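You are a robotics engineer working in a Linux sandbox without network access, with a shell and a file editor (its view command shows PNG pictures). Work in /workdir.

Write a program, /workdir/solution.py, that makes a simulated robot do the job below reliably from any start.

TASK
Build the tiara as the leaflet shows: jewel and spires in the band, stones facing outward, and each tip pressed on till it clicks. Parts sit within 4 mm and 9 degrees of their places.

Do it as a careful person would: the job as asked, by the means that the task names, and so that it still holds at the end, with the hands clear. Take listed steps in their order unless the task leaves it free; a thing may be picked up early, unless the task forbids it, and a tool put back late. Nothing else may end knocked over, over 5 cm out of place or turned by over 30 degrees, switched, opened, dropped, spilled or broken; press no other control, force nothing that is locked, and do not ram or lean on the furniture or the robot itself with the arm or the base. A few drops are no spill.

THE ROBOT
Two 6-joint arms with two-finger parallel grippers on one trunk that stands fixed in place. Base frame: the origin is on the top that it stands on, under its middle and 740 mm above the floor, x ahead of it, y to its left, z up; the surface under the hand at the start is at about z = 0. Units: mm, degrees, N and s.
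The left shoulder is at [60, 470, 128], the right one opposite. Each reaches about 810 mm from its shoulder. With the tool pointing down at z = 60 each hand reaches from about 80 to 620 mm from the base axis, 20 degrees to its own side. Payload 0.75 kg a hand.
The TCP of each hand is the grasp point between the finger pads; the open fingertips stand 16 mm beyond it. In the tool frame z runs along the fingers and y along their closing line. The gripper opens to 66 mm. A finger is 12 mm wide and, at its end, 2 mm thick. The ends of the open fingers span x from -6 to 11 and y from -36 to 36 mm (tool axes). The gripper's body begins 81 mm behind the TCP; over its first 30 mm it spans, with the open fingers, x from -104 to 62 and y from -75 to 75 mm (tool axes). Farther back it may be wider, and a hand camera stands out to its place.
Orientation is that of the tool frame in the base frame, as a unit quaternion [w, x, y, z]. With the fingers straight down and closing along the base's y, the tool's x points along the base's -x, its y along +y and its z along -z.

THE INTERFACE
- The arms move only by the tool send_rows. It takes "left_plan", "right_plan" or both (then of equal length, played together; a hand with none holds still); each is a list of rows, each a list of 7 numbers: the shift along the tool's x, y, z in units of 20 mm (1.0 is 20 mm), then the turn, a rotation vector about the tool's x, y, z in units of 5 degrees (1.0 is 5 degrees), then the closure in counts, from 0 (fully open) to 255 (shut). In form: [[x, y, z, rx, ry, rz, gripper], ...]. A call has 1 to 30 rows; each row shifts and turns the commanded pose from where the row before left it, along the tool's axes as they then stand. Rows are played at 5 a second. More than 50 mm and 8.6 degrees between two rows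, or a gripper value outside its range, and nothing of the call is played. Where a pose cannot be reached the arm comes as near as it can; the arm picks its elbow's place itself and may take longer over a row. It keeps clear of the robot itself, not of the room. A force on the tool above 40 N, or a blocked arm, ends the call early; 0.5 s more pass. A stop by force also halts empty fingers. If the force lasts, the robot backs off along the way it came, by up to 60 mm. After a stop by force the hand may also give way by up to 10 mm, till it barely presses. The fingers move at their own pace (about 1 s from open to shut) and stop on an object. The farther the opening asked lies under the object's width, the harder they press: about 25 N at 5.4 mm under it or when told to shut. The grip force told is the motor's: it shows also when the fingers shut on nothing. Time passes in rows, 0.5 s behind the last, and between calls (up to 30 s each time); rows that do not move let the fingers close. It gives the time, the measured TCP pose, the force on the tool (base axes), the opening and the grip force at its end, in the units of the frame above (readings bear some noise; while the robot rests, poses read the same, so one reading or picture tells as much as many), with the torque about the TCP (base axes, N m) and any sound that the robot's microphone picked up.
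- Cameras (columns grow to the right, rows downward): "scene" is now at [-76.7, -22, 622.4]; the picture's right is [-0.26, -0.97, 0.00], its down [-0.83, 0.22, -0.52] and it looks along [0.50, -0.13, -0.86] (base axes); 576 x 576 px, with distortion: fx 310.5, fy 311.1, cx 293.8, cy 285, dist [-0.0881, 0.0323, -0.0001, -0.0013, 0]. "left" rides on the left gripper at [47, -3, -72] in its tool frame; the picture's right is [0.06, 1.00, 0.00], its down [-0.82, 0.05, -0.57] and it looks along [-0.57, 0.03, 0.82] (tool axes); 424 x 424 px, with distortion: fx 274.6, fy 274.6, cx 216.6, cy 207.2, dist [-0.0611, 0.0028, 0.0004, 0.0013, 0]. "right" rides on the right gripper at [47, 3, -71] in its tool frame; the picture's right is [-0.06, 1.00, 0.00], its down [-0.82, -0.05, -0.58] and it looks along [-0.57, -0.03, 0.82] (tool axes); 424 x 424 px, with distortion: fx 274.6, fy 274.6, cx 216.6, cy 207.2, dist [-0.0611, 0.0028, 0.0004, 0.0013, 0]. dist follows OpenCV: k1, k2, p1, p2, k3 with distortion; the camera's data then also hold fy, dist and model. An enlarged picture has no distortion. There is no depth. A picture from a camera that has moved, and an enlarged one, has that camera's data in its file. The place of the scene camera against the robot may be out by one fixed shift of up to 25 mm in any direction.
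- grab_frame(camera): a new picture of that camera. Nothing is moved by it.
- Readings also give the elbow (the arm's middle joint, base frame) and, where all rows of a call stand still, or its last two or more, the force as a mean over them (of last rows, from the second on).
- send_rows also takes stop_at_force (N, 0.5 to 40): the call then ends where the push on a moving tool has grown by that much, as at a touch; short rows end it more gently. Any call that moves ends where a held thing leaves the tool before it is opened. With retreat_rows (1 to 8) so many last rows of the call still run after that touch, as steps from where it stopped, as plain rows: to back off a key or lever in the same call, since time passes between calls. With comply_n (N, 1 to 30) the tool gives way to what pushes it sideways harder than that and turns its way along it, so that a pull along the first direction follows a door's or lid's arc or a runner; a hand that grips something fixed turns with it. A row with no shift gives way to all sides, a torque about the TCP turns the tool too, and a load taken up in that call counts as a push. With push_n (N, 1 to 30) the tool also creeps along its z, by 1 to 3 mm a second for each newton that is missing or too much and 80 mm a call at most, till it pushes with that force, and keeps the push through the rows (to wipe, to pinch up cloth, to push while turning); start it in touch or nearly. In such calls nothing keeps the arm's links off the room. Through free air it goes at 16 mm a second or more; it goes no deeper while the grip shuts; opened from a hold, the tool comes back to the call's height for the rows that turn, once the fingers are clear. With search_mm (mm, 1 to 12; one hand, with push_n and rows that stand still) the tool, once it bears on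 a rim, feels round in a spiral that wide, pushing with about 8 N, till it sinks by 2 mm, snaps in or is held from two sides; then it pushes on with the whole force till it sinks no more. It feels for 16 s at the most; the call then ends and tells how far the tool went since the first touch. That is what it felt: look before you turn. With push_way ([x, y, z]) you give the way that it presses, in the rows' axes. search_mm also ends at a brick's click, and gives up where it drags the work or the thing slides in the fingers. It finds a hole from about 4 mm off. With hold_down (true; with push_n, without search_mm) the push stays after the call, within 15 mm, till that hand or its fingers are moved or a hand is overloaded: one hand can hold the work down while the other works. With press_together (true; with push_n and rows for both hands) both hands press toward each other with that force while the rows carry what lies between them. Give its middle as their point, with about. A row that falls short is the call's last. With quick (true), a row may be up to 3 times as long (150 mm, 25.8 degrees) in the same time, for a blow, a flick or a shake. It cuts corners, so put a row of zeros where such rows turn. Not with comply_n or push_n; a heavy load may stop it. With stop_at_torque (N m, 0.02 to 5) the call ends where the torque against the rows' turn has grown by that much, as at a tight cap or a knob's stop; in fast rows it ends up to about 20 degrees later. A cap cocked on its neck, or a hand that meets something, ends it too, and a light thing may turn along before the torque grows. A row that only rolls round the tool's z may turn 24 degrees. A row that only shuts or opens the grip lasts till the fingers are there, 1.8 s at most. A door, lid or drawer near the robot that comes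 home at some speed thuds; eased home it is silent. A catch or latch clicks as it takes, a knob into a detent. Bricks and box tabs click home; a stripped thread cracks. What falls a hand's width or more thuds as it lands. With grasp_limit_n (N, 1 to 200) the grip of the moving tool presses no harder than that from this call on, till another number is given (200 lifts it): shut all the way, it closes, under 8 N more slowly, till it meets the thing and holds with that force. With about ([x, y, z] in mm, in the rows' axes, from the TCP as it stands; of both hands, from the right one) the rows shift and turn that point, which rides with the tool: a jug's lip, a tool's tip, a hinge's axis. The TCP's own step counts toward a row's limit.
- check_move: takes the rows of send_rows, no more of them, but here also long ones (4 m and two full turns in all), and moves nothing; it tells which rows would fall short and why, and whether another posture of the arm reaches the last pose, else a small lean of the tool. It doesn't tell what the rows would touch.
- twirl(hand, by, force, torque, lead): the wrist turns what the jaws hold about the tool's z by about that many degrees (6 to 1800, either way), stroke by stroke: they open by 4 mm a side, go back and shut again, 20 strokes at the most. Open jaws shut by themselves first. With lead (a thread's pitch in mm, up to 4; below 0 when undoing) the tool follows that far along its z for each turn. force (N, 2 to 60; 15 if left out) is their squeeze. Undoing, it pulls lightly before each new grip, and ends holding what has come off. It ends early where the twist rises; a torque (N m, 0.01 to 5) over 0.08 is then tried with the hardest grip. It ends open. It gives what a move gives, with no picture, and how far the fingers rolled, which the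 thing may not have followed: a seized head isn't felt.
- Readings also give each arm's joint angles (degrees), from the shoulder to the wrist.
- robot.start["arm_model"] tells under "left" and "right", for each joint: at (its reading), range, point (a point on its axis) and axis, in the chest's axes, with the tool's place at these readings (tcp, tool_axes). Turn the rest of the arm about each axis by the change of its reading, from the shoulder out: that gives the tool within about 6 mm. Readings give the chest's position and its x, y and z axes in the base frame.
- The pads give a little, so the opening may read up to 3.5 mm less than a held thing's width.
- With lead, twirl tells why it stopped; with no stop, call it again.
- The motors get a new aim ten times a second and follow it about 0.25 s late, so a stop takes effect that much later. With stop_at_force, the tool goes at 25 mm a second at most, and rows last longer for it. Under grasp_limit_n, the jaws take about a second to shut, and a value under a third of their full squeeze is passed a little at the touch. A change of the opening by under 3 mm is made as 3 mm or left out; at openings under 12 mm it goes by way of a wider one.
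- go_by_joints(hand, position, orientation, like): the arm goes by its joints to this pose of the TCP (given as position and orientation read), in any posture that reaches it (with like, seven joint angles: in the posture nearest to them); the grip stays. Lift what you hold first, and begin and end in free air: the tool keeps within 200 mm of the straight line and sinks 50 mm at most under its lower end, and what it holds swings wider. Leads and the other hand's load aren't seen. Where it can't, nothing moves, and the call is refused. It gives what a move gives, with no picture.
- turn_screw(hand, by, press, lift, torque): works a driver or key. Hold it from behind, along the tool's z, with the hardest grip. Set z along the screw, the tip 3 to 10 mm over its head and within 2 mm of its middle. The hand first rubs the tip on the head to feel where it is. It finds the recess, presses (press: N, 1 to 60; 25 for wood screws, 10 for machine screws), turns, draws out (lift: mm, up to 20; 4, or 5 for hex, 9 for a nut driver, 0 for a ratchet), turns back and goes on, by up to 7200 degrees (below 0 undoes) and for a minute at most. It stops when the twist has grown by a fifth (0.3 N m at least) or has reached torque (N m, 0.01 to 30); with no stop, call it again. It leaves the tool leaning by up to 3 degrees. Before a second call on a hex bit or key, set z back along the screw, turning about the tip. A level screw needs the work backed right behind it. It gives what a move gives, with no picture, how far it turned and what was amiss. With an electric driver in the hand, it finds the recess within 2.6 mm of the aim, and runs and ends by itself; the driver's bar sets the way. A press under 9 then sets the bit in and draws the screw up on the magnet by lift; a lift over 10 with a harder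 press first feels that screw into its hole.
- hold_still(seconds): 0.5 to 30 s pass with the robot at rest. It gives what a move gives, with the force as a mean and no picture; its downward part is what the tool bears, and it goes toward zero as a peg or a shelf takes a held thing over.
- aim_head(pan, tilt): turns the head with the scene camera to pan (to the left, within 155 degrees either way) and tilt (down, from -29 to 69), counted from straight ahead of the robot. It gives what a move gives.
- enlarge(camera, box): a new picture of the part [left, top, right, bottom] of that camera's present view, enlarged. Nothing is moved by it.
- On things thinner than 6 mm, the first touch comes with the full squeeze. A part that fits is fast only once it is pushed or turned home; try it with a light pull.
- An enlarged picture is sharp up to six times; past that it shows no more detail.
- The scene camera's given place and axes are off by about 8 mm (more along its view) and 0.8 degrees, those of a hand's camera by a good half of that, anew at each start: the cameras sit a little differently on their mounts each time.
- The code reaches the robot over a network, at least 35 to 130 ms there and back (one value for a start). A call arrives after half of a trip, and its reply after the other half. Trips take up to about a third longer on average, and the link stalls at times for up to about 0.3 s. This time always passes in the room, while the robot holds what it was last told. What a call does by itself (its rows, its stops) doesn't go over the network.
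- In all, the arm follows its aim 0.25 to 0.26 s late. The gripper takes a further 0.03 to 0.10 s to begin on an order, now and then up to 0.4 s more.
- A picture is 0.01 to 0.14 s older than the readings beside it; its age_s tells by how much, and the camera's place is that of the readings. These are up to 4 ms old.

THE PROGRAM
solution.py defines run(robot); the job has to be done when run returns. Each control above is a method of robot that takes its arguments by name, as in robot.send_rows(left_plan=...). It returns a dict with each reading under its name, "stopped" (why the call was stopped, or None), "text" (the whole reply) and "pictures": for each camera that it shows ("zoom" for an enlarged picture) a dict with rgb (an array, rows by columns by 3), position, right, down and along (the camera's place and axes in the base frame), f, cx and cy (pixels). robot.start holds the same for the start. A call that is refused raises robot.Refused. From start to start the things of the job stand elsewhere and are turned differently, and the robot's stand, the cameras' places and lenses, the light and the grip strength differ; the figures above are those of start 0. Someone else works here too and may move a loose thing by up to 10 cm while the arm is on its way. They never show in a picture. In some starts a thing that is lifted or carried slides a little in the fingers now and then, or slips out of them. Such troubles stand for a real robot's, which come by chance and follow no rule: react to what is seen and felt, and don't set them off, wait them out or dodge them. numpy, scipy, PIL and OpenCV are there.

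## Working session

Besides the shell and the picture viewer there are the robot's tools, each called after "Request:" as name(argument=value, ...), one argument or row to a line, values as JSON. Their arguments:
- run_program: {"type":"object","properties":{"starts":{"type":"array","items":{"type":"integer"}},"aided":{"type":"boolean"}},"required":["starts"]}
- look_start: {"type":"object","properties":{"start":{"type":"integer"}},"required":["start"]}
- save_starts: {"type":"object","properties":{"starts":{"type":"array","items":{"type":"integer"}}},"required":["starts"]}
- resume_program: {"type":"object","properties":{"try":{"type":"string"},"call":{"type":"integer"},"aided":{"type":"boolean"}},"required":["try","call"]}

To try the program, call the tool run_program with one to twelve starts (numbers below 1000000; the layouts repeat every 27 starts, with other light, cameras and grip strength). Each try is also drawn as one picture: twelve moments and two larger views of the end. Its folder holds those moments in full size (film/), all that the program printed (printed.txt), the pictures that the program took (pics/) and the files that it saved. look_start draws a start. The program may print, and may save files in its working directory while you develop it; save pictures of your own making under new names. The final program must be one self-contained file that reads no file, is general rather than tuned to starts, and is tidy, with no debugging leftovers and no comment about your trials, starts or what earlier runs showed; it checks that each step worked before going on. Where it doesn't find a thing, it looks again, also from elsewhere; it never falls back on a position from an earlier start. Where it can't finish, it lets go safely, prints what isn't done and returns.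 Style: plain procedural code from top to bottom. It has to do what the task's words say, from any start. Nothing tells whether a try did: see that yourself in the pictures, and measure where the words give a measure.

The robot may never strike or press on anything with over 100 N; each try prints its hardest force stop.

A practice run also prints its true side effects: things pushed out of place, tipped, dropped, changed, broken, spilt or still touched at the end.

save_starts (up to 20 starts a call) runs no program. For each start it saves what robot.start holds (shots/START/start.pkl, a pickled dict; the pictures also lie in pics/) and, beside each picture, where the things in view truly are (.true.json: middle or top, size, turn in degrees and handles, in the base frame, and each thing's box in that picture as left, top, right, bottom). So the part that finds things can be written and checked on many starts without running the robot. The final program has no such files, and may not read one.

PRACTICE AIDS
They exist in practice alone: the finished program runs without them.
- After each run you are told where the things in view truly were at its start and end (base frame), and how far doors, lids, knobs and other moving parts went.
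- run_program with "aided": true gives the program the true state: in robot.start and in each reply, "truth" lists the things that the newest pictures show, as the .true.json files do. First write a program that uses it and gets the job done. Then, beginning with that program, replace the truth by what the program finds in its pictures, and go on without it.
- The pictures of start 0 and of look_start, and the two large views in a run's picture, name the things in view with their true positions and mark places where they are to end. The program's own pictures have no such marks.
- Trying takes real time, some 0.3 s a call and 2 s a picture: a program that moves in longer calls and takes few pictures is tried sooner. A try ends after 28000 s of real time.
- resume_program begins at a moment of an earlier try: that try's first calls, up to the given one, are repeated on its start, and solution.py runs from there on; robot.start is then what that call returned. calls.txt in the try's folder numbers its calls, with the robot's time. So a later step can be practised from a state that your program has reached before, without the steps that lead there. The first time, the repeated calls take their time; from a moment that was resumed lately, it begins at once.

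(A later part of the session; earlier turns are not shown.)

View /workdir/v/s.png

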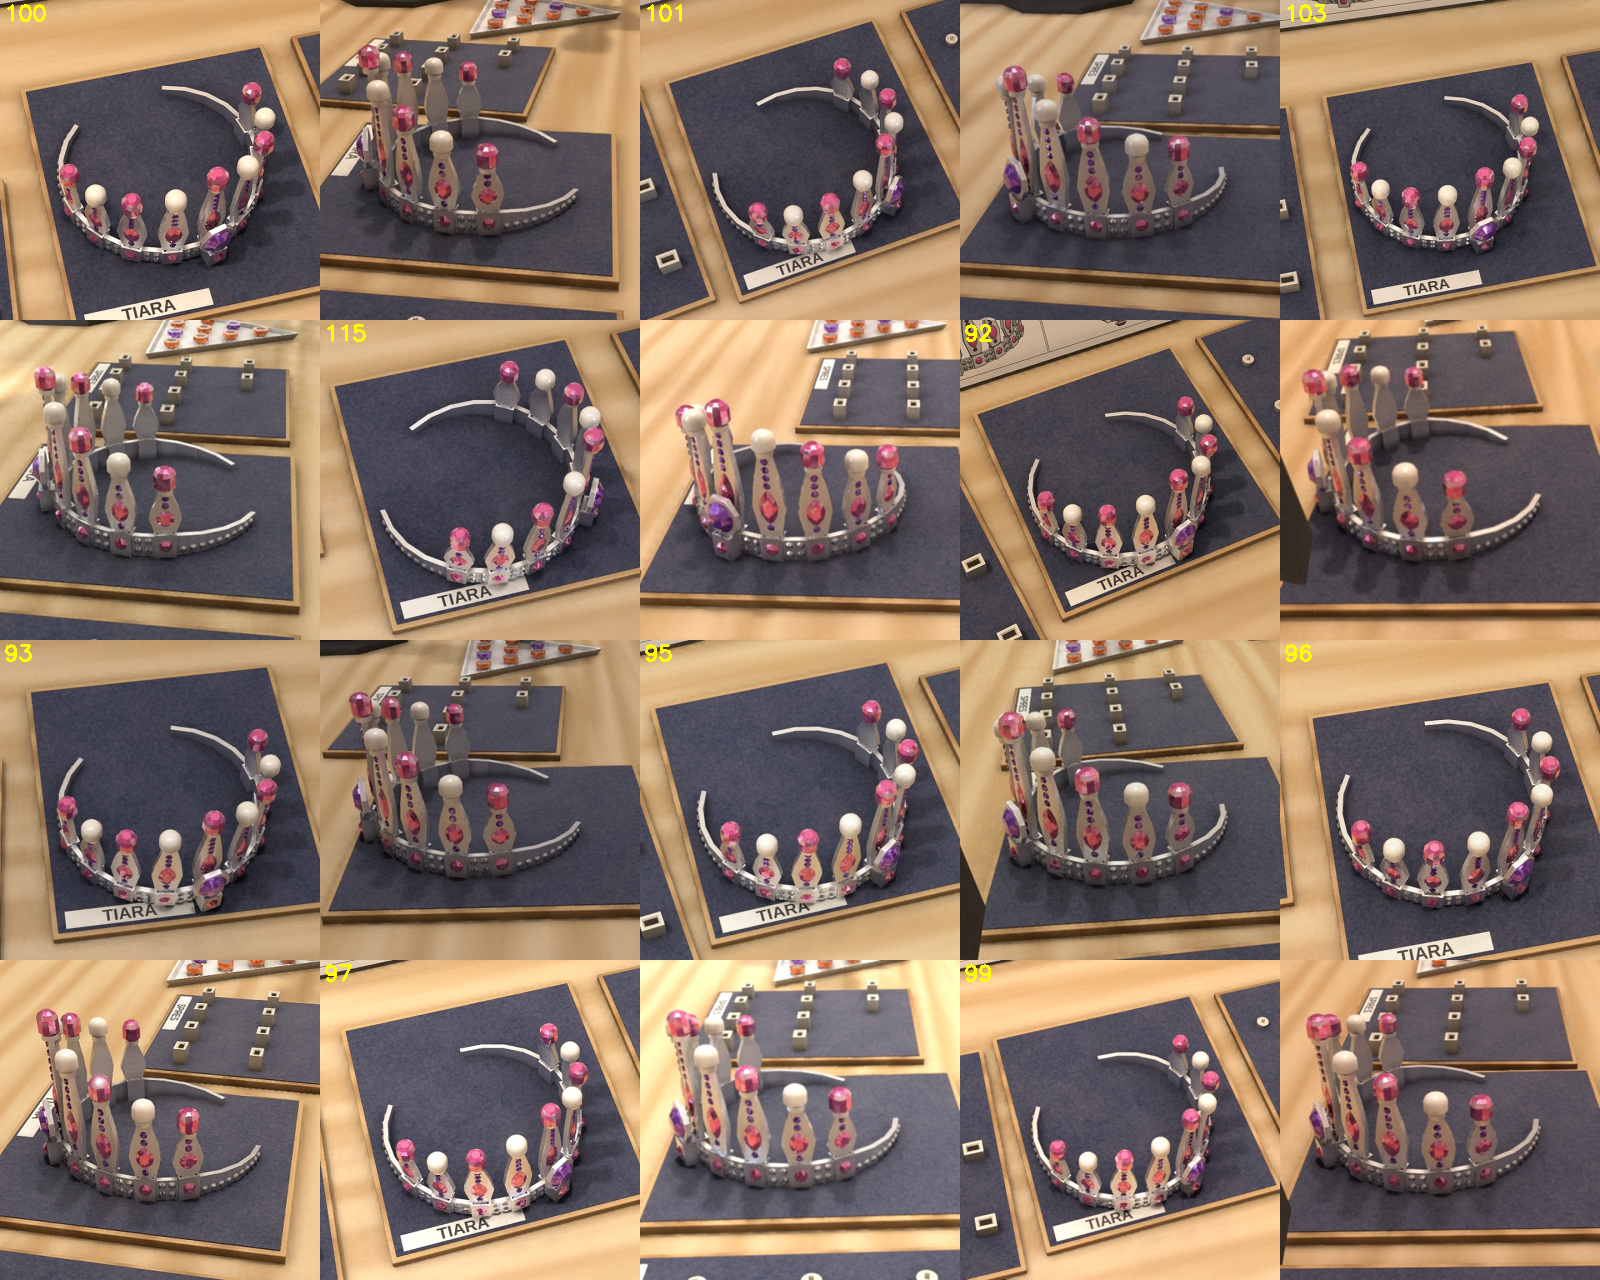

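```bash
cd /workdir && cut -c1-170 runs/035_start93/notes.txt | grep -E "TROUBLE|STOP|LACK|PLAN|PULL|LYING|SITS|NEWCOMER|SITE" | head -70; cat src/90_main.py
```

```text
[114 v78] SITE [ 297.25 -102.37    8.1 ] -165.0 4.695719406254886
[114 v78] PLAN band right ease 5.0 opening 26 lean [0, 0] [ 330.3  -114.58    8.04] [ 297.25 -102.37    8.1 ]
[140 v85] PLAN front jewel right ease 3.6 opening 22 lean [25, 24] [201.7  141.48  10.04] [ 218.11 -124.34   12.26]
[174 v97] SITS True [ 0.37 -0.09  0.13 -0.71  0.11 -0.2 ]
[174 v97] PLAN tallest spire left ease 3.6 opening 16 lean [25, 24] [206.46 186.71  10.01] [ 226.85 -121.61   12.46]
[193 v101] STOP stopped in row 7 (left hand): the held thing left the tool; the commanded pose is now the measured one
[194 v101] TROUBLE stopped in row 7 (left hand): the held thing left the tool; the commanded pose is now the measured one
[273 v177] LYING tallest spire 0.67 [257.08 126.18  18.15] [ 0.65 -0.75 -0.1 ] 0.4088603292535829
[273 v177] TROUBLE a tallest spire lies where it cannot be gripped
[351 v255] LYING tallest spire 0.67 [257.03 126.26  18.13] [ 0.65 -0.75 -0.1 ] 0.4074908473108643
[351 v255] LACK [] [0, 0]
[457 v326] LYING tallest spire 0.68 [256.99 127.07  18.43] [ 0.65 -0.75 -0.1 ] 0.41352804321199715
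[457 v326] LACK [] [0, 0]
[457 v326] TROUBLE a tallest spire lies where it cannot be gripped
[541 v408] LYING tallest spire 0.67 [256.85 126.33  18.34] [ 0.65 -0.75 -0.1 ] 0.40904485785116446
[541 v408] PLAN tall spire right ease 3.2 opening 16 lean [35, 35] [335.79 126.65  10.39] [ 238.43 -146.28   12.79]
[575 v420] SITS True [ 0.16 -0.28  0.12  0.2  -0.4   0.12]
[575 v420] PLAN tall spire left ease 4.5 opening 16 lean [24, 25] [340.85 173.11  10.07] [225.14 -93.94  12.78]
[615 v433] SITS True [ 0.74  0.24 -0.24  0.38 -0.79  0.83]
[615 v433] PLAN medium spire right ease 4.8 opening 16 lean [24, 25] [261.84  83.39  10.76] [ 259.17 -165.21   12.75]
[667 v452] SITS True [ 0.34  0.47  0.08  0.21 -0.23  0.26]
[667 v452] PLAN medium spire left ease 4.6 opening 16 lean [25, 25] [266.96 133.96  10.82] [233.76 -67.99  12.85]
[713 v468] SITS True [-0.12 -0.79  0.05 -0.25  0.02 -0.03]
[713 v468] PLAN short spire right ease 4.6 opening 16 lean [24, 25] [193.75  90.59   9.81] [ 284.68 -174.85   12.64]
[756 v481] SITS True [0.11 0.41 0.66 0.15 0.01 0.31]
[756 v481] PLAN short spire left ease 3.9 opening 16 lean [25, 25] [253.75  40.8   10.27] [251.49 -47.22  12.76]
[794 v494] SITS True [-0.39 -0.64 -0.05 -0.78 -0.21 -0.02]
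[794 v494] PLAN shortest spire right ease 5.0 opening 16 lean [14, 15] [187.56  42.64  10.07] [ 312.21 -173.88   12.48]
[833 v507] SITS True [0.64 0.94 0.12 0.3  0.07 0.18]
[833 v507] PLAN shortest spire left ease 2.6 opening 16 lean [15, 15] [266.94 180.32  10.51] [275.53 -34.27  12.63]
[872 v520] SITS True [-0.24 -0.45  0.13 -1.2   0.11  1.97]
[970 v614] LYING tallest spire 0.69 [251.06 127.22  18.39] [ 0.66 -0.75 -0.1 ] 0.4231361240640654
[970 v614] PLAN tallest spire left ease 2.1 opening 16 lean [32, 14] [222.41 159.79  22.83] [ 66.5  230.83  10.5 ]
[989 v617] PLAN tallest spire left ease 3.6 opening 16 lean [38, 51] [ 66.5  230.83  10.5 ] [330.55 129.07  10.2 ]
[996 v620] PLAN tallest spire left ease 3.0 opening 16 lean [36, 59] [ 68.01 229.28  15.14] [330.55 129.07  10.2 ]
[1029 v629] PLAN tallest spire left ease 3.6 opening 16 lean [24, 24] [330.43 129.05  10.12] [ 226.86 -121.07   12.73]
[1132 v668] SITS True [-0.14 -0.02 -0.12 -0.04 -0.38 -0.08]
[1191 v723] PLAN crystal tip right ease 3.6 opening 24 lean [37, 51] [173.11 -99.84   6.89] [ 226.81 -120.99   93.17]
[1232 v735] SITS True [ 0.16 -0.07  0.58  0.22  0.63 -0.47]
[1232 v735] PLAN crystal tip right ease 3.6 opening 24 lean [36, 51] [ 232.09 -414.97   14.9 ] [ 259.29 -163.87   71.36]
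[1270 v747] SITS True [-0.01 -0.58  0.5  -0.17 -0.34 -0.09]
[1270 v747] PLAN crystal tip right ease 3.6 opening 24 lean [37, 52] [ 311.34 -244.09    6.67] [233.84 -68.12  71.14]
[1310 v759] SITS True [-0.2   0.71  0.76  0.26  0.9   0.03]
[1310 v759] PLAN crystal tip right ease 3.1 opening 24 lean [30, 59] [ 189.42 -146.92    6.92] [ 312.66 -172.27   53.36]
[1313 v759] TROUBLE no free way for the right arm
[1375 v817] PLAN crystal tip right ease 3.1 opening 24 lean [30, 59] [ 189.45 -146.88    6.92] [ 312.6  -172.15   53.31]
[1420 v829] SITS True [ 0.24 -0.24  0.52 -0.98  0.25 -0.38]
[1420 v829] PLAN crystal tip right ease 5.0 opening 24 lean [15, 15] [ 159.63 -337.      6.92] [ 283.92 -328.15   14.92]
[1438 v832] PLAN crystal tip right ease 3.6 opening 24 lean [38, 51] [ 283.92 -328.15   14.92] [275.54 -33.47  53.25]
[1488 v847] SITS True [0.84 0.39 0.64 0.44 0.49 0.16]
[1488 v847] PLAN pearl tip right ease 5.0 opening 24 lean [15, 15] [ 185.39 -226.31   -0.16] [ 238.96 -146.18   81.25]
[1540 v862] SITS True [-0.2   0.08  0.33  0.98  1.66  0.19]
[1540 v862] PLAN pearl tip right ease 5.0 opening 24 lean [15, 14] [ 473.54 -167.     -0.19] [225.28 -93.88  81.4 ]
[1587 v877] SITS True [ 0.03 -0.52  0.74  0.06  0.07 -0.21]
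[1587 v877] PLAN pearl tip right ease 5.0 opening 24 lean [14, 14] [ 485.94 -389.37   -0.38] [ 284.86 -173.17   62.41]
[1631 v892] PULL 166.69680984431346 157.7489757960257 0.9473422921071997
[1667 v904] SITS True [0.07 0.6  0.65 0.19 0.32 0.02]
[1667 v904] PLAN pearl tip right ease 5.0 opening 24 lean [15, 15] [ 213.67 -270.16    6.91] [ 283.92 -328.15   15.  ]
[1688 v907] PLAN pearl tip right ease 3.6 opening 24 lean [38, 51] [ 283.92 -328.15   15.  ] [251.35 -46.94  62.25]
[1727 v919] SITS True [-0.33 -0.06  0.58 -0.18  0.64  0.22]
# ---------------------------------------------------------------- the job

PATCHES = [np.array([x, y, 5.0]) for y in (160, -5, -170, -335, -500) for x in (150, 300, 450)]


def steps_left(cell, steps=INSERTIONS + PRESSINGS):
    return [step for step in steps if not built_in(cell, *step)]


def watch(cell, arm, point, distance, leans):
    """Takes the arm to where its camera faces the point. Tells whether there is such a place."""
    cloud, bearing = obstacles(cell, arm), azimuth_of(arm.links[0][:3, 3] - point)
    for lean in leans:
        for turn in (0, 40, -40, 90, -90, 150, -150):
            target = facing(arm, point, bearing + turn, lean, distance, 0.3)
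            if feasible(cell, arm, target, cloud, FULL_OPENING, 20) is not None:
                travel(cell, arm, target, FULL_OPENING)
                return True
    return False


def search(cell):
    """Pictures of the whole table from the hands' cameras. It ends with a hand near the band."""
    views = []
    for arm, patches in ((cell.left, PATCHES[:6]), (cell.right, PATCHES[6:])):
        for point in patches:
            if watch(cell, arm, point, 250, (-25, -10, 10)):
                views.append(look(cell, arm, point, 230))
        park(cell, arm)
    if not cell.band.missing:
        watch(cell, cell.right, cell.band.pose[:3, 3] + 50 * Z, 230, (20, 5, -10))
    return views


def follow_mats(cell):
    """Checks where the mats lie."""
    loosen_mats(cell, (3, 3, 3))
    if not all([calibrate(cell, look(cell, None, mat[:3, 3], 330)) for mat in cell.mats]):
        state, covariance = cell.state, cell.covariance
        loosen_mats(cell, (20, 20, 20))
        if not find_mats(cell):
            use_state(cell, state)
            cell.covariance = covariance
    lay_out_mats(cell)


def find_parts(cell, views):
    """Notes where all the parts are. Tells whether none is lacking."""
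    if not find_band(cell, views):
        return False
    find_flat_parts(cell, views)
    find_tips(cell, views)
    return not any(part.missing for part in cell.parts) and not any(lack_of(cell, name) for name in TIPS)


def take_stock(cell):
    """Looks at the whole table with the arms out of the way, and from elsewhere if a part is lacking."""
    DBG.tag = 'stock'  #DBG
    for arm in cell.arms:
        park(cell, arm)
    follow_mats(cell)
    views = [look(cell, None, point, 230) for point in PATCHES]
    if not find_parts(cell, views) or cell.setbacks in (2, 5):
        note('LACK', [p.name for p in cell.parts if p.missing], [lack_of(cell, name) for name in TIPS])  #DBG
        find_parts(cell, views + search(cell))
        note('LACK', [p.name for p in cell.parts if p.missing], [lack_of(cell, name) for name in TIPS])  #DBG
    if cell.band.missing:
        raise Trouble('the band was not found')


def choose_site(cell):
    """The pose of the band, flat on its mat, at which the tiara is easiest to build."""
    mat = cell.mats[BAND_MAT]
    sites = [pose(carry(mat, (x, y, 0.1)), Z * azimuth)
             for x, y in ((-18, 12), (8, 12), (-18, -12)) for azimuth in range(165, 256, 15)]
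    return max(sites, key=lambda site: ease_of_building(cell, site))


def band_lies_well(cell):
    """Whether the band lies flat, at its site or where the rest is about as easy to build."""
    band = cell.band
    flat = band.pose[2, 2] > 0.999 and np.ptp(ground(cell, cloud_of([band]))) == 0
    return flat and (is_near(band.pose, cell.site, 10, 8) or with_guests(cell, band)[1:]
                     and ease_of_building(cell, band.pose) > ease_of_building(cell, cell.site) - 1.5)


def set_up_band(cell):
    """Clears the band's site of loose parts, and sets the band there so that both arms can work on it."""
    note('SITE', cell.site[:3, 3], azimuth_of(cell.site[:3, 0]), ease_of_building(cell, cell.site))  #DBG
    for part in others_than(cell, cell.band):
        for _ in range(3):
            if part.name in TIPS + FLATS and part.host is None and not part.missing \
                    and np.linalg.norm(carry(part.pose, part.shape.middle) - cell.site[:3, 3]) < BAND_ROOM:
                lay_out(cell, part)
    DBG.tag = 'band'  #DBG
    plan = come_over(cell, lambda: plan_move(cell, cell.band, [cell.site]))
    if plan is None:
        raise Trouble('the band cannot be moved to its mat')
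    take(cell, plan)
    put_down(cell, plan.arm, plan.goal)
    park(cell, plan.arm)
    if not refit(cell, look_from_all(cell, cell.site[:3, 3], 230), cell.band,
                 freedom(cell.site, (2, 2, 0.2), (0.1, 0.1, 2)), 0.3, 0.3):
        raise Trouble('the band is not where it was put')


def let_go(cell, arm):
    """Leaves what the hand still holds on its spire, or puts it back into its holder, or else down on the table."""
    part = arm.load
    if part is None:
        return
    if not holding(arm):
        arm.load, part.missing = None, True
        if part is not cell.band:
            put(cell, part, NOWHERE)
    elif arm.taken.host and arm.taken.host.name in SPIRES:
        release(cell, arm, arm.taken.host, arm.taken.pose)
    elif arm.taken.host and arm.taken.host.name == 'holder':
        arm.taken.host = None
        put_in_holder(cell, arm, arm.taken.pose)
    else:
        at, cloud = arm.taken.tool @ arm.hold, obstacles(cell, arm)
        middle = carry(at, part.shape.middle)
        spots = [] if part is cell.band else [middle] + free_spots(cell, part, middle * [1, 1, 0], 400)
        goals = [raised(shifted(at, (spot - middle) * [1, 1, 0]), ground(cell, spot) - lowest(part, at))
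                 for spot in spots]
        put_down(cell, arm, next((goal for goal in goals if feasible(
            cell, arm, raised(goal, 3) @ inverse(arm.hold), cloud, margin=0.5) is not None), arm.taken.pose))


def build(cell):
    """Puts in the jewel and the spires, or once they are in, presses the tips on, in the leaflet's order.

    Only after several setbacks is a spire or tip that can't be got at put off till its neighbours are out of the way.
    """
    if cell.site is None:
        cell.site = choose_site(cell)
    if not band_lies_well(cell) and not (cell.setbacks >= 4 and cell.band.pose[2, 2] > 0.999):
        set_up_band(cell)
    in_order = cell.setbacks < 3
    for name, socket in steps_left(cell, INSERTIONS) or steps_left(cell):
        try:
            (crown if name in TIPS else build_in)(cell, name, socket)
            cell.setbacks = 0
        except OutOfReach:
            if in_order or socket == 'front':
                raise
            cell.setbacks += 1


def withdraw(cell, arm):
    """Puts down what the hand holds and takes the arm out of the way."""
    for _ in range(3):
        try:
            let_go(cell, arm)
            park(cell, arm)
            return
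        except (Trouble, cell.robot.Refused) as trouble:
            print('Setback: %s.' % trouble)
    print('The %s hand could not be taken clear.' % arm.name)


def run(robot):
    cell = Record(robot=robot, scene_given=picture_pose(robot.start['pictures']['scene']), band=None, site=None,
                  parts=[], walls=[], backdrop=[], duds=[], sounds='', setbacks=0)
    cell.left, cell.right = cell.arms = [make_arm(robot, 'left'), make_arm(robot, 'right')]
    restore(cell)  #DBG
    for _ in range(30):
        try:
            if cell.band is None:
                get_ready(cell)
            for arm in cell.arms:
                let_go(cell, arm)
            take_stock(cell)
            if not steps_left(cell) or cell.setbacks >= 8:
                break
            build(cell)
        except (Trouble, robot.Refused) as trouble:
            note('TROUBLE', trouble)  #DBG
            if cell.band: look_from_all(cell, carry(tool_of(cell.last), PAD), 90)  #DBG
            print('Setback: %s.' % trouble)
            cell.setbacks += 1
            if cell.setbacks > 11:
                break
    if cell.band is not None:
        for arm in cell.arms:
            withdraw(cell, arm)
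    left = ['%s at socket %s' % step for step in steps_left(cell)]
    print('Not done: %s.' % ', '.join(left) if left else 'The tiara is built.')
```

```bash
cd /workdir && cat src/65_plan.py src/80_work.py
```

```text
# ---------------------------------------------------------------- choosing grasps
# A grasp is the tool's pose in the part's frame, with the opening on the way in, a merit of its own,
# how much deeper the fingers may sink if the table lets them, and the limit of their squeeze in newtons.
# Ease tells how well a pose of the tool suits fine work: it runs up to EASY, and below zero it won't do.

EASY = 5.0
BAND_ROOM = 112.0
FULL_SQUEEZE = 200
PAD = np.array([3.55, 0, 12.7])
BLIND_LEANS = (-15, -25, -35)      # at these a tip in the fingers hides the pin below it from the hand's camera
SPINS = [pose(turn=Z * angle) for angle in range(0, 360, 15)]


def grasp_at(point, azimuth, lean, opening, merit, touch=PAD, sink=0.0, squeeze=FULL_SQUEEZE):
    return Record(tool=tool_pose(point, azimuth, lean) @ pose(-touch), opening=opening, merit=merit, sink=sink,
                  squeeze=squeeze)


def edge_grasps(part):
    """Light grasps by the edges for a flat part that lies: the fingers' lower corners go down beside it.

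    Slanting fingers hold only where it is widest; elsewhere they would wedge it out.
    """
    up, blade = np.sign(part.pose[2, 0]), HEIGHTS[part.name] - PIN - 13.8
    slanting, square = (35, 45, 55, 62, 75, 90, 110, 130), (75, 90, 105)
    stations = [(STONE, 24.8, 0, slanting)] if part.name == 'front jewel' else \
        [(13.8 + 0.39 * blade, 21, 0, slanting), (13.8 + 0.7 * blade, 16, -2.5, square)]
    return [grasp_at((up * (5 * abs(np.cos(slant * RAD)) - 1), 0, z - 3.5 * np.sin(2 * slant * RAD)),
                     90 - 90 * up * side, side * slant, width + room, merit + room / 8 + min(slant, 180 - slant) / 40,
                     FINGER_END, 2.0, 7)
            for z, width, merit, slants in stations + [(6, 9.2, -1.5, square)] for side in (1, -1) for room in (10, 6)
            for slant in slants]


def grasps_for(part):
    if part.name == 'band':
        walls = [(22 * k, 72, 5, -abs(abs(k) - 2) / 8) for k in (-4, -3, -2, -1, 1, 2, 3, 4)] + \
            [(azimuth, 73.5, 3.5, -2) for azimuth in (-111, 111)]
        return [grasp_at(radius * heading(azimuth) + z * Z, azimuth + side, lean, opening,
                         merit + opening / 20 - abs(lean) / 30, FINGER_END)
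                for azimuth, radius, z, merit in walls for side in (90, -90) for lean in (0, 20, -20, 35, -35)
                for opening in (26, 17)]
    if part.name in TIPS:
        return [grasp_at(Z * HEAD, azimuth, sign * lean, opening,
                         sign * 0.3 + opening / 6 - abs(lean - 20) / 60 - 3 * (sign * lean in BLIND_LEANS))
                for azimuth, sign in ((0, 1), (180, -1)) for opening in (24, 19)
                for lean in (0, 15, 25, 35, 45, 52, 60, 75, 90, 105, 120, 135, 150)]
    if abs(part.pose[2, 0]) > 0.5:
        return edge_grasps(part)
    stations = [((2.5, 0, 27), 22, 0)] if part.name == 'front jewel' else \
        [(Z * (HEIGHTS[part.name] - depth), 16, merit) for depth, merit in ((23, 1), (16, 0))]
    leans = (-35, -20, 0, 15, 25, 35, 45, 55) if part.host else (-90, -55, -45, 0, 20, 35, 45, 52, 60, 75, 90, 110)
    return [grasp_at(point, side, lean, opening, merit - abs(lean - 20) / 25)
            for point, opening, merit in stations for side in (90, -90) for lean in leans]


def tight_grasps():
    """Grasps for a tip that is hemmed in: by the very ends of the fingers, off its middle, or by its two ends."""
    across = [grasp_at((0, aside, HEAD + along), azimuth, sign * lean, 20,
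                       0.6 * depth - abs(along) / 6 - abs(aside) / 4, FINGER_END - Z * depth)
              for azimuth, sign in ((0, 1), (180, -1)) for lean in (0, 30, 60, 75, 90, 105, 120, 150)
              for depth in (0.3, 1.6) for aside in (0, -2, 2) for along in (0, -4.5, 4.5)]
    ends = [Record(tool=pose(Z * (8.3 + aside), X * side) @ pose(Z * depth - FINGER_END),
                   opening=opening, merit=0.6 * depth - 1.5 + opening / 20, sink=0.0, squeeze=FULL_SQUEEZE)
            for side in (90, -90) for depth in (1.2, 2.8) for opening in (28, 22) for aside in (0, -1, 1)]
    return across + ends


def alike_poses(part, at):
    """The poses in which the part looks as it does in this one."""
    if part.name not in TIPS:
        return [at]
    level = frame(at[:3, 3], Z + X / 100, at[:3, 2]) if abs(at[2, 2]) < 0.98 else frame(at[:3, 3], X, at[:3, 2])
    return [level @ spin for spin in SPINS]


def reach_ease(arm, target):
    """The ease of the joints at this pose of the tool and a little above it."""
    if target[2, 2] > -0.45 or abs(target[2, 1]) > 0.52:
        return -1.0
    ease = EASY - 6 * max(abs(target[2, 1]) - 0.05, 0) - 5 * max(target[2, 2] + 0.9, 0)
    for rise in (0, 30):
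        q = nominal_joints(arm, raised(target, rise))
        if q is None:
            return -1.0
        ease = min(ease, (joint_room(q) - 2) / 3, (q[2] - 22) / 10, (q[4] - 12) / 7)
    return ease


def best_pose(cell, arm, places, grasp, cloud, least):
    """Of these poses of the part, the one where the grasp is easiest, as (ease, pose), if that is over least."""
    best = (least, None)
    for ease, k in sorted(((reach_ease(arm, at @ grasp.tool), k) for k, at in enumerate(places)), reverse=True):
        if ease <= best[0] + 0.2 * (best[1] is not None):
            break
        q = joints_for(arm, places[k] @ grasp.tool)
        if q is not None:
            body = limbs(arm, q, grasp.opening)
            ease = min(ease, 2 * clearance(cell, body[:2], cloud, 2) + 1.5)
            if ease > best[0]:
                ease = min(ease, (clearance(cell, body[2:], cloud, 16) - 4) / 2)
            if ease > best[0]:
                above = joints_for(arm, raised(places[k] @ grasp.tool, 36), q)
                ease = -1 if above is None else min(ease, (wall_room(cell, arm, above) - 6) / 2)
            if ease > best[0]:
                best = (ease, places[k])
    return best


def plan_move(cell, part, goals, least=0.3, grasps=None):
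    """The best way for an arm to take the part to one of the goals, or None. After setbacks it varies its choice."""
    best = None
    starts = alike_poses(part, part.pose)
    goals = [at for goal in goals for at in alike_poses(part, goal)]
    cloud = cloud_of(others_than(cell, part))
    around = np.vstack([cloud, cloud_of(with_guests(cell, part)[1:])])
    grasps = grasps or grasps_for(part)
    for arm in cell.arms[::-1]:
        whims = np.random.default_rng([cell.setbacks, len(arm.name)]).normal(size=len(grasps))
        merits = [grasp.merit for grasp in grasps] + whims * 0.6 * np.clip(cell.setbacks - 1, 0, 2)
        for k in np.argsort(-merits):
            need = max(least, best.worth - merits[k] + 0.05) if best else least
            if need >= EASY:
                break
            at_start, start = best_pose(cell, arm, starts, grasps[k], around, need)
            at_goal, goal = (0, None) if start is None else best_pose(cell, arm, goals, grasps[k], cloud, need)
            if goal is not None:
                ease = min(at_start, at_goal)
                best = Record(part=part, arm=arm, grasp=grasps[k], start=start, goal=goal, ease=ease,
                              worth=ease + merits[k])
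    return best


def loose(cell, name):
    return [part for part in cell.parts if part.name == name and part.socket is None and not part.missing]


def built_in(cell, name, socket):
    return next((part for part in cell.parts if part.name == name and part.socket == socket and not part.missing), None)


def seat_in(cell, socket):
    return cell.band.pose @ SOCKETS[socket] @ pose(Z * SEAT)


def seat_on(spire):
    return spire.pose @ pose(Z * (HEIGHTS[spire.name] - PIN))


def worth(plan):
    return plan.worth if plan else -9.0


def plan_insertion(cell, name, socket):
    """Plans for the part that suits this socket best, with an eye to its twin and the opposite socket."""
    parts = loose(cell, name)
    plans = [plan_move(cell, part, [seat_in(cell, socket)]) for part in parts]
    if len(parts) == 2 and all(plans):
        twins = [worth(plan_move(cell, part, [seat_in(cell, -socket)])) for part in parts[::-1]]
        return plans[np.argmax(np.minimum([plan.worth for plan in plans], twins))]
    return max(plans, key=worth, default=None)


def ease_of_building(cell, at):
    """How easily the jewel and the spires that are still loose could be put in, with the band at this pose."""
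    copies = {id(part): Record(**vars(part)) for part in cell.parts
              if part.name not in TIPS or part.host is not None}
    for part in copies.values():
        part.host = copies.get(id(part.host), part.host)
    trial = Record(**vars(cell) | {'parts': list(copies.values()), 'band': copies[id(cell.band)]})
    put(trial, trial.band, at)
    eases = [EASY]
    for name, socket in INSERTIONS:
        if not built_in(trial, name, socket):
            plan = plan_insertion(trial, name, socket)
            eases.append(plan.ease if plan else -1)
            if plan:
                plan.part.pose, plan.part.socket = plan.goal, socket
    return min(eases) + np.mean(eases) / 2


def free_spots(cell, part, middle, span, count=3):
    """A few level places near the middle where the part can be put down with room around it."""
    radius = HEIGHTS[part.name] / 2 + 8
    spots = table_spots(cell, middle, span, 10)
    rims = np.array([spots + radius * heading(azimuth) for azimuth in range(0, 360, 45)])
    spots = spots[(np.ptp(ground(cell, rims), axis=0) == 0)
                  & np.all([distance_to(wall, rims).min(0) > 15 for wall in cell.walls], axis=0)
                  & (np.linalg.norm(spots - cell.site[:3, 3], axis=1) > BAND_ROOM + radius)]
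    room = cKDTree(cloud_of(others_than(cell, part))[:, :2]).query(spots[:, :2])[0]
    merits = np.minimum(room, radius + 16) - 0.08 * np.linalg.norm(spots - middle, axis=1) - 99 * (room < radius)
    chosen = []
    for spot in spots[np.argsort(-merits)]:
        if len(chosen) < count and all(np.linalg.norm(spot - other) > 2 * radius for other in chosen):
            chosen.append(spot)
    return chosen


def plan_standing_up(cell, part):
    """Plans to put a flat part that lies into a free holder."""
    seats = [holder.pose @ pose(Z * HOLDER_SEAT, Z * turn) for holder in free_holders(cell) for turn in (0, 180)]
    return plan_move(cell, part, seats, 0.3 if part.laid_out else 1.2)


def plan_laying_flat(cell, part):
    """Plans to put a flat part down so that it can be stood up from there."""
    now, handy = part.pose, []
    roll = 90 * round(np.arctan2(now[2, 1], -now[2, 0]) / RAD / 90)
    rests = [lying(cell, part.name, spot, azimuth, roll).pose
             for spot in free_spots(cell, part, cell.mats[SPIRE_MAT][:3, 3] * [0.8, 1, 0] - 60 * Y, 620)
             for azimuth in range(0, 360, 40)]
    for part.pose in rests:
        plan = plan_standing_up(cell, part)
        if plan and plan.ease > 1.8:
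            handy.append(part.pose)
    part.pose = now
    return plan_move(cell, part, handy, 1.0) or plan_move(cell, part, handy + rests, 0.05)


def plan_laying_out(cell, tip):
    """Plans to put a tip down where it is easy to take, if possible so that it can go on a spire from there."""
    spots = free_spots(cell, tip, cell.right.links[0][:3, 3] * [1, 1, 0] + 275 * heading(20), 340, 8)
    tilt = np.arccos(np.clip(tip.pose[2, 2], -1, 1)) / RAD
    cloud, slanted = cloud_of(others_than(cell, tip)), grasp_at(Z * HEAD, 0, 52, 24, 0)
    if tilt < 45:
        handy = [at_rest(cell, tip.name, spot, 0, 0).pose for spot in spots[:4]]
    else:
        flat = [at_rest(cell, tip.name, spot, 90, azimuth).pose for spot in spots for azimuth in range(0, 360, 30)]
        handy = [at for at in flat if best_pose(cell, cell.right, alike_poses(tip, at), slanted, cloud, 3)[0] > 3][:14]
    spots = [spot for spot in spots if np.linalg.norm(spot - head_of(tip)) > 30][:1] + \
        free_spots(cell, tip, 230 * X, 300, 1)
    anyhow = [at_rest(cell, tip.name, spot, tilt, azimuth).pose for spot in spots for azimuth in range(0, 360, 60)]
    return (plan_move(cell, tip, handy, 1.5) or plan_move(cell, tip, anyhow[:6], 1.5)
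            or plan_move(cell, tip, handy[:2] + anyhow, 0.05, grasps_for(tip) + tight_grasps()))


def plan_clearing(cell, part):
    """Plans to take a loose part to a handy place, or else a tip that hems it in."""
    middle = carry(part.pose, part.shape.middle)
    plan = (plan_laying_out if part.name in TIPS else plan_laying_flat)(cell, part)
    for tip in sorted(loose_tips(cell), key=lambda tip: np.linalg.norm(head_of(tip) - middle)):
        if plan is None and tip is not part and np.linalg.norm(head_of(tip) - middle) < HEIGHTS[part.name] / 2 + 25:
            plan = plan_laying_out(cell, tip)
    return plan


def best_tip(cell, tips, spire):
    """Of these tips, the one that is easiest to put on the spire, or failing that, to lay out."""
    plans = [plan_move(cell, tip, [seat_on(spire)]) for tip in tips]
    if not any(plans) and len(tips) > 1:
        plans = [plan_laying_out(cell, tip) for tip in tips]
    return tips[np.argmax([worth(plan) for plan in plans])]


# ---------------------------------------------------------------- taking and putting down

def holding(arm):
    return arm.grip == 255 and arm.opening > 1.2


def come_over(cell, planner):
    """Brings a hand over the part that the planner chooses, and checks the plan from there. Gives the plan."""
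    for _ in range(4):
        plan = planner()
        if plan is None:
            return None
        arm, part, grasp = plan.arm, plan.part, plan.grasp
        note('PLAN', part.name, arm.name, 'ease %.1f' % plan.ease, 'opening', grasp.opening, 'lean', [int(np.arccos(-(t @ grasp.tool)[2, 2]) / RAD) for t in (plan.start, plan.goal)], plan.start[:3, 3], plan.goal[:3, 3])  #DBG
        park(cell, other_arm(cell, arm))
        travel(cell, arm, raised(plan.start @ grasp.tool, 30), grasp.opening + 8)
        if not find_again(cell, part, carry(plan.start @ grasp.tool, PAD)):
            raise Trouble('the %s is not where it was' % part.name)
        start = min(alike_poses(part, part.pose), key=lambda at: np.abs(gap_between(at, plan.start)[3:]).max())
        cloud = cloud_of(others_than(cell, part))
        if np.abs(gap_between(start, plan.start)).max() < 14 and \
                best_pose(cell, arm, [start], grasp, cloud, min(plan.ease / 2, 1))[1] is not None:
            part.pose = plan.start = start
            return plan
    raise Trouble('the %s is hard to make out' % part.name)


def grip(cell, plan):
    """Lowers the open fingers round the part and shuts them."""
    arm, part = plan.arm, plan.part
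    target = plan.start @ plan.grasp.tool
    ends = cloud_of(limbs(arm, joints_for(arm, target), plan.grasp.opening)[:2])
    target = raised(target, -np.clip((ends[:, 2] - ground(cell, ends)).min() - 0.3, 0, plan.grasp.sink))
    set_grip(cell, arm, plan.grasp.opening)
    glide(cell, arm, raised(target, 13))
    home_in(cell, arm, raised(target, 13), PAD, 0.9, 3)
    for _ in range(3):
        glide(cell, arm, target, 3, free=False)
        miss = np.linalg.norm(carry(tool_of(arm), PAD) - carry(target, PAD))
        if miss < 1.1:
            break
    state('at grasp', cell, arm, target)  #DBG
    if miss > 3.5:
        raise Trouble('the fingers did not get round the %s' % part.name)
    play(cell, arm, [arm.aim] * 7, 0, grasp_limit_n=plan.grasp.squeeze)
    state('shut', cell, arm, target)  #DBG
    if not holding(arm):
        cell.duds.append(carry(part.pose, part.shape.middle))
        raise Trouble('the fingers missed the %s' % part.name)
    arm.load, arm.hold = part, inverse(target) @ part.pose
    arm.hold[[0, 2], 3] = (inverse(tool_of(arm)) @ part.pose)[[0, 2], 3]
    arm.taken = Record(host=part.host, pose=part.pose, tool=tool_of(arm))
    part.host, part.close_ups = None, []


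def take(cell, plan):
    """Grips the part and lifts it."""
    grip(cell, plan)
    glide(cell, plan.arm, raised(tool_of(plan.arm), 24), 4, free=False)
    follow_load(cell, plan.arm)


def follow_load(cell, arm):
    """Notes where the load has got to."""
    if not holding(arm):
        raise Trouble('the %s slipped out of the fingers' % arm.load.name)
    put(cell, arm.load, tool_of(arm) @ arm.hold)


def release(cell, arm, host, at):
    """Lets go of the load, which stays at this pose on the host, and takes the fingers straight up."""
    part = arm.load
    follow_load(cell, arm)
    set_grip(cell, arm, arm.opening + 8.5)
    top = carry(part.pose, part.shape.points)[:, 2].max()
    arm.load, part.host = None, host
    put(cell, part, at)
    glide(cell, arm, raised(tool_of(arm), max(top + 12 - carry(tool_of(arm), PAD)[2], 12)), free=False)


def put_down(cell, arm, goal):
    """Sets the load down on the table or on a mat."""
    travel(cell, arm, raised(goal, 22) @ inverse(arm.hold))
    follow_load(cell, arm)
    glide(cell, arm, raised(goal, 6) @ inverse(arm.hold))
    glide(cell, arm, raised(goal, -0.5) @ inverse(arm.hold), 2, free=False)
    state('put down', cell, arm, goal @ inverse(arm.hold))  #DBG
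    release(cell, arm, None, goal)


def lay_out(cell, part):
    """Takes a loose part to a handy place, or else makes room round it."""
    DBG.tag = 'lay out'  #DBG
    plan = come_over(cell, lambda: plan_clearing(cell, part))
    if plan is None:
        cell.duds.append(carry(part.pose, part.shape.middle))
        raise OutOfReach('a %s lies where it cannot be gripped' % part.name)
    take(cell, plan)
    put_down(cell, plan.arm, plan.goal)
    plan.part.laid_out = True


# ---------------------------------------------------------------- joining

def find_in_hand(cell, arm, views, guesses):
    """Notes how the load sits in the fingers. Each guess is how far it has slid down, and a share of its leeway."""
    part, tool = arm.load, tool_of(arm)
    turns = (1.5, 4 if part.name in TIPS else 2, 1.5)
    spread = freedom(tool, (1, 0.4, 1), turns, carry(tool, PAD) - part.pose[:3, 3])
    showing = [view for view in views if len(visible_edges(view, part, others_than(cell, part))) > 20]
    if len(showing) == 1:      # one picture doesn't tell how far away the part's foot is
        depth = unit((part.pose[:3, 3] - showing[0].pose[:3, 3]) @ spread[:3])
        spread = spread - np.outer(spread @ depth, depth)
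    trials = [thing(part.name, raised(part.pose, -drop)) for drop, _ in guesses]
    scores = [fit(views, trial, others_than(cell, part), spread * share, 0.04) - share / 100 - drop / 300
              for trial, (drop, share) in zip(trials, guesses)]
    if max(scores) < 0.3:
        raise Trouble('the %s is not held as it was' % part.name)
    part.pose = trials[np.argmax(scores)].pose
    arm.hold = inverse(tool) @ part.pose


def line_up(cell, arm, host, place, entry):
    """Holds the load just over its place on the host, going by pictures of both. Gives the tool's pose at that place.

    The place is given in the host's frame; entry is how far above it the load first meets the host.
    """
    goal = host.pose @ place @ inverse(arm.hold)
    if np.abs(gap_between(tool_of(arm), raised(goal, entry + 8))).max() > 8:
        travel(cell, arm, raised(goal, entry + 16))
    glide(cell, arm, raised(goal, entry + 8))
    for turn in range(7):
        follow_load(cell, arm)
        views = look_from_all(cell, carry(host.pose @ place, Z * (entry + 3)), 64)
        spread = leeway(host, 1, 0.4) if host.name in SPIRES else \
            freedom(host.pose, (1.2, 1.2, 0.2), (0.05, 0.05, 0.6)) * (0.4 if turn else 1)
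        if not refit(cell, views, host, spread, 0.3, 0.3):
            raise Trouble('the %s is not where it was' % host.name)
        for view in views:
            view.pose = view.pose @ pose((*-view.slip, 0))
        find_in_hand(cell, arm, views, [(0, 0.4), (0, 1.5), (4, 2)] if turn else [(0, 1), (0, 3), (4, 2), (9, 2)])
        goal = host.pose @ place @ inverse(arm.hold)
        miss, tilt = short_of(arm, goal), np.linalg.norm(gap_between(tool_of(arm), goal)[3:])
        note('line up', turn, miss, 'tilt %.1f' % tilt)  #DBG
        if turn and miss[2] < entry + 5.5 and np.hypot(*miss[:2]) < 0.6 + turn / 10 and tilt < 2 + turn / 2:
            break
        if np.hypot(*miss[:2]) + tilt / 3 < 4.5:
            glide(cell, arm, raised(goal, entry + 3.5))
            home_in(cell, arm, raised(goal, entry + 3.5), arm.hold[:3, 3], 0.5, 4)
        elif best_pose(cell, arm, [goal], Record(tool=np.eye(4), opening=arm.opening),
                       obstacles(cell, arm), -0.9)[1] is None:
            raise Trouble('the %s has slid too far in the fingers' % arm.load.name)
        else:
            glide(cell, arm, raised(goal, entry + 8))
    return goal


def short_of(arm, goal):
    """Where the foot of the load is, against where it would be with the tool at the goal."""
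    return carry(tool_of(arm), arm.hold[:3, 3]) - carry(goal, arm.hold[:3, 3])


def insert(cell, arm, host, place, entry):
    """Slides the tab of the load into a slot of the host and lets go."""
    for _ in range(5):
        goal = line_up(cell, arm, host, place, entry)
        glide(cell, arm, raised(goal, entry - 6), 2, free=False)
        state('entered', cell, arm, goal)  #DBG
        if short_of(arm, goal)[2] < entry - 2:
            for push, gap in ((0, 1.3), (5, 1.3), (10, 3)):
                glide(cell, arm, raised(goal, -1.2), 2, free=False, push=push)
                state('down %d' % push, cell, arm, goal)  #DBG
                if short_of(arm, goal)[2] < gap:
                    release(cell, arm, host, host.pose @ place)
                    return
        glide(cell, arm, raised(goal, entry + 10), 3, free=False)
    raise Trouble('the %s does not go into its slot' % arm.load.name)


def put_in_holder(cell, arm, at):
    """Stands the load in the free holder that is at this pose, either way round."""
    holder = min(free_holders(cell), key=lambda each: np.linalg.norm(each.pose[:3, 3] - at[:3, 3]))
    place = pose(Z * HOLDER_SEAT, Z * 180 * (holder.pose[:3, 0] @ at[:3, 0] < 0))
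    insert(cell, arm, holder, place, HOLDER_TOP - HOLDER_SEAT)


def press(cell, arm, goal, on_pin):
    """Sets the tip on the pin and presses it down, ever harder, till it clicks. Tells whether it is home."""
    cell.sounds, aside, height = '', np.zeros(3), min(PIN - 0.8, short_of(arm, goal)[2])
    for push in (0, *range(0, 45, 4)):
        glide(cell, arm, shifted(goal, aside + Z * height), 2, free=False, push=push)
        miss = short_of(arm, goal)
        note('press', '%.1f' % height, push, miss, 'F', arm.force, 'w', arm.opening)  #DBG
        if 'snap' in cell.sounds or 'click' in cell.sounds:
            return True
        if np.hypot(*miss[:2]) > 4 or miss[2] < -1.5 or not on_pin and push >= 20 and miss[2] > PIN - 1.2:
            return False
        height = min(height, miss[2] - 1.2)
        aside[:2] = np.clip(aside[:2] - 0.5 * miss[:2], -2.5, 2.5)
    return on_pin and miss[2] < 1.2


def comes_along(cell, arm, spire, goal):
    """Lifts the tip a little, and tells whether the spire hangs on it."""
    tip, stood = arm.load, spire.pose
    rise = PIN + 4 - max(short_of(arm, goal)[2], 0)
    glide(cell, arm, raised(goal, PIN + 4), 2, free=False)
    follow_load(cell, arm)
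    views = look_from_all(cell, tip.pose[:3, 3] - 15 * Z, 80)
    hanging, standing = thing(spire.name, raised(stood, rise)), thing(spire.name, stood)
    for trial, play_up in ((hanging, 1.5), (standing, 0.4)):
        fit(views, trial, others_than(cell, spire), freedom(stood, (1, 1, play_up), (2.5, 2.5, 1.5), Z * 7), 0.3)
    note('PULL', hanging.support, standing.support, hanging.pose[2, 3] - stood[2, 3])  #DBG
    return hanging.support > standing.support and hanging.pose[2, 3] > stood[2, 3] + 2.5


def press_on(cell, arm, spire, place, on_pin):
    """Presses the tip in the hand onto the spire's pin and lets go. Tells whether it is home.

    The spire may lean in its socket, so it is set upright by the tip before the fingers open.
    """
    goal = spire.pose @ place @ inverse(arm.hold)
    for _ in range(6):
        if not on_pin:
            goal = line_up(cell, arm, spire, place, PIN)
        home = press(cell, arm, goal, on_pin)
        if home or on_pin:
            height = np.clip(short_of(arm, goal)[2], -1, PIN)
            note('lean %.1f' % (np.arccos(spire.pose[2, 2]) / RAD))  #DBG
            spire.pose = frame(carry(spire.pose, 7 * Z) - 7 * Z, spire.pose[:3, 0], Z)
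            glide(cell, arm, raised(spire.pose @ place @ inverse(arm.hold), height), 2, free=False)
            state('upright', cell, arm, spire.pose @ place @ inverse(arm.hold))  #DBG
            release(cell, arm, spire, spire.pose @ place)
            return home
        on_pin = comes_along(cell, arm, spire, goal)
    raise Trouble('the %s does not go onto its pin' % arm.load.name)


def sits_well(cell, part):
    """Whether the pictures show the part at the pose noted for it."""
    before = part.pose
    seen = refit(cell, look_at_part(cell, part), part, leeway(part, 1, 1.2), 0.3, 0.3)
    note('SITS', seen, gap_between(before, part.pose))  #DBG
    return seen and is_near(before, part.pose, 3.5, 7)


def stand_up(cell, part):
    """Puts a flat part that has fallen into a free holder, or else lays it down where that can be done."""
    DBG.tag = 'stand up'  #DBG
    plan = come_over(cell, lambda: plan_standing_up(cell, part))
    if plan is None:
        lay_out(cell, part)
    else:
        take(cell, plan)
        put_in_holder(cell, plan.arm, plan.goal)


def build_in(cell, name, socket):
    """Puts a jewel or a spire of this kind into this socket of the band."""
    for _ in range(4):
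        DBG.tag = '%s %s' % (name, socket)  #DBG
        plan = come_over(cell, lambda: plan_insertion(cell, name, socket))
        fallen = [part for part in loose(cell, name) if part.host is None]
        if plan:
            take(cell, plan)
            insert(cell, plan.arm, cell.band, SOCKETS[socket] @ pose(Z * SEAT), SOCKET_TOP - SEAT)
            if not sits_well(cell, plan.part):
                raise Trouble('the %s does not sit in its socket' % name)
            plan.part.socket = socket
            return
        if not fallen:
            break
        stand_up(cell, fallen[0])
    raise OutOfReach('no %s is within reach' % name)


def crown(cell, name, socket):
    """Presses a tip of this kind onto the spire in this socket."""
    spire = built_in(cell, SPIRES[abs(socket)], socket)
    for _ in range(5):
        perched = [tip for tip in loose(cell, name) if tip.host is spire]
        tips = perched or [tip for tip in loose(cell, name) if tip.host is None]
        if not tips:
            raise OutOfReach('no %s was found' % name)
        tip = best_tip(cell, tips, spire)
        DBG.tag = '%s %s' % (name, socket)  #DBG
        plan = come_over(cell, lambda: plan_move(cell, tip, [seat_on(spire)], 0.3 if perched or tip.laid_out else 2))
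        if plan:
            (grip if perched else take)(cell, plan)
            spin = azimuth_of((inverse(spire.pose) @ (plan.start if perched else plan.goal))[:3, 0])
            place = pose(Z * (HEIGHTS[spire.name] - PIN), Z * spin)
            if not press_on(cell, plan.arm, spire, place, bool(perched)):
                raise Trouble('the %s did not click' % name)
            if not sits_well(cell, tip):
                raise Trouble('the %s does not sit on its spire' % name)
            tip.socket = socket
            return
        if not perched:
            lay_out(cell, tip)
    raise OutOfReach('no way was found to put a %s on' % name)
```

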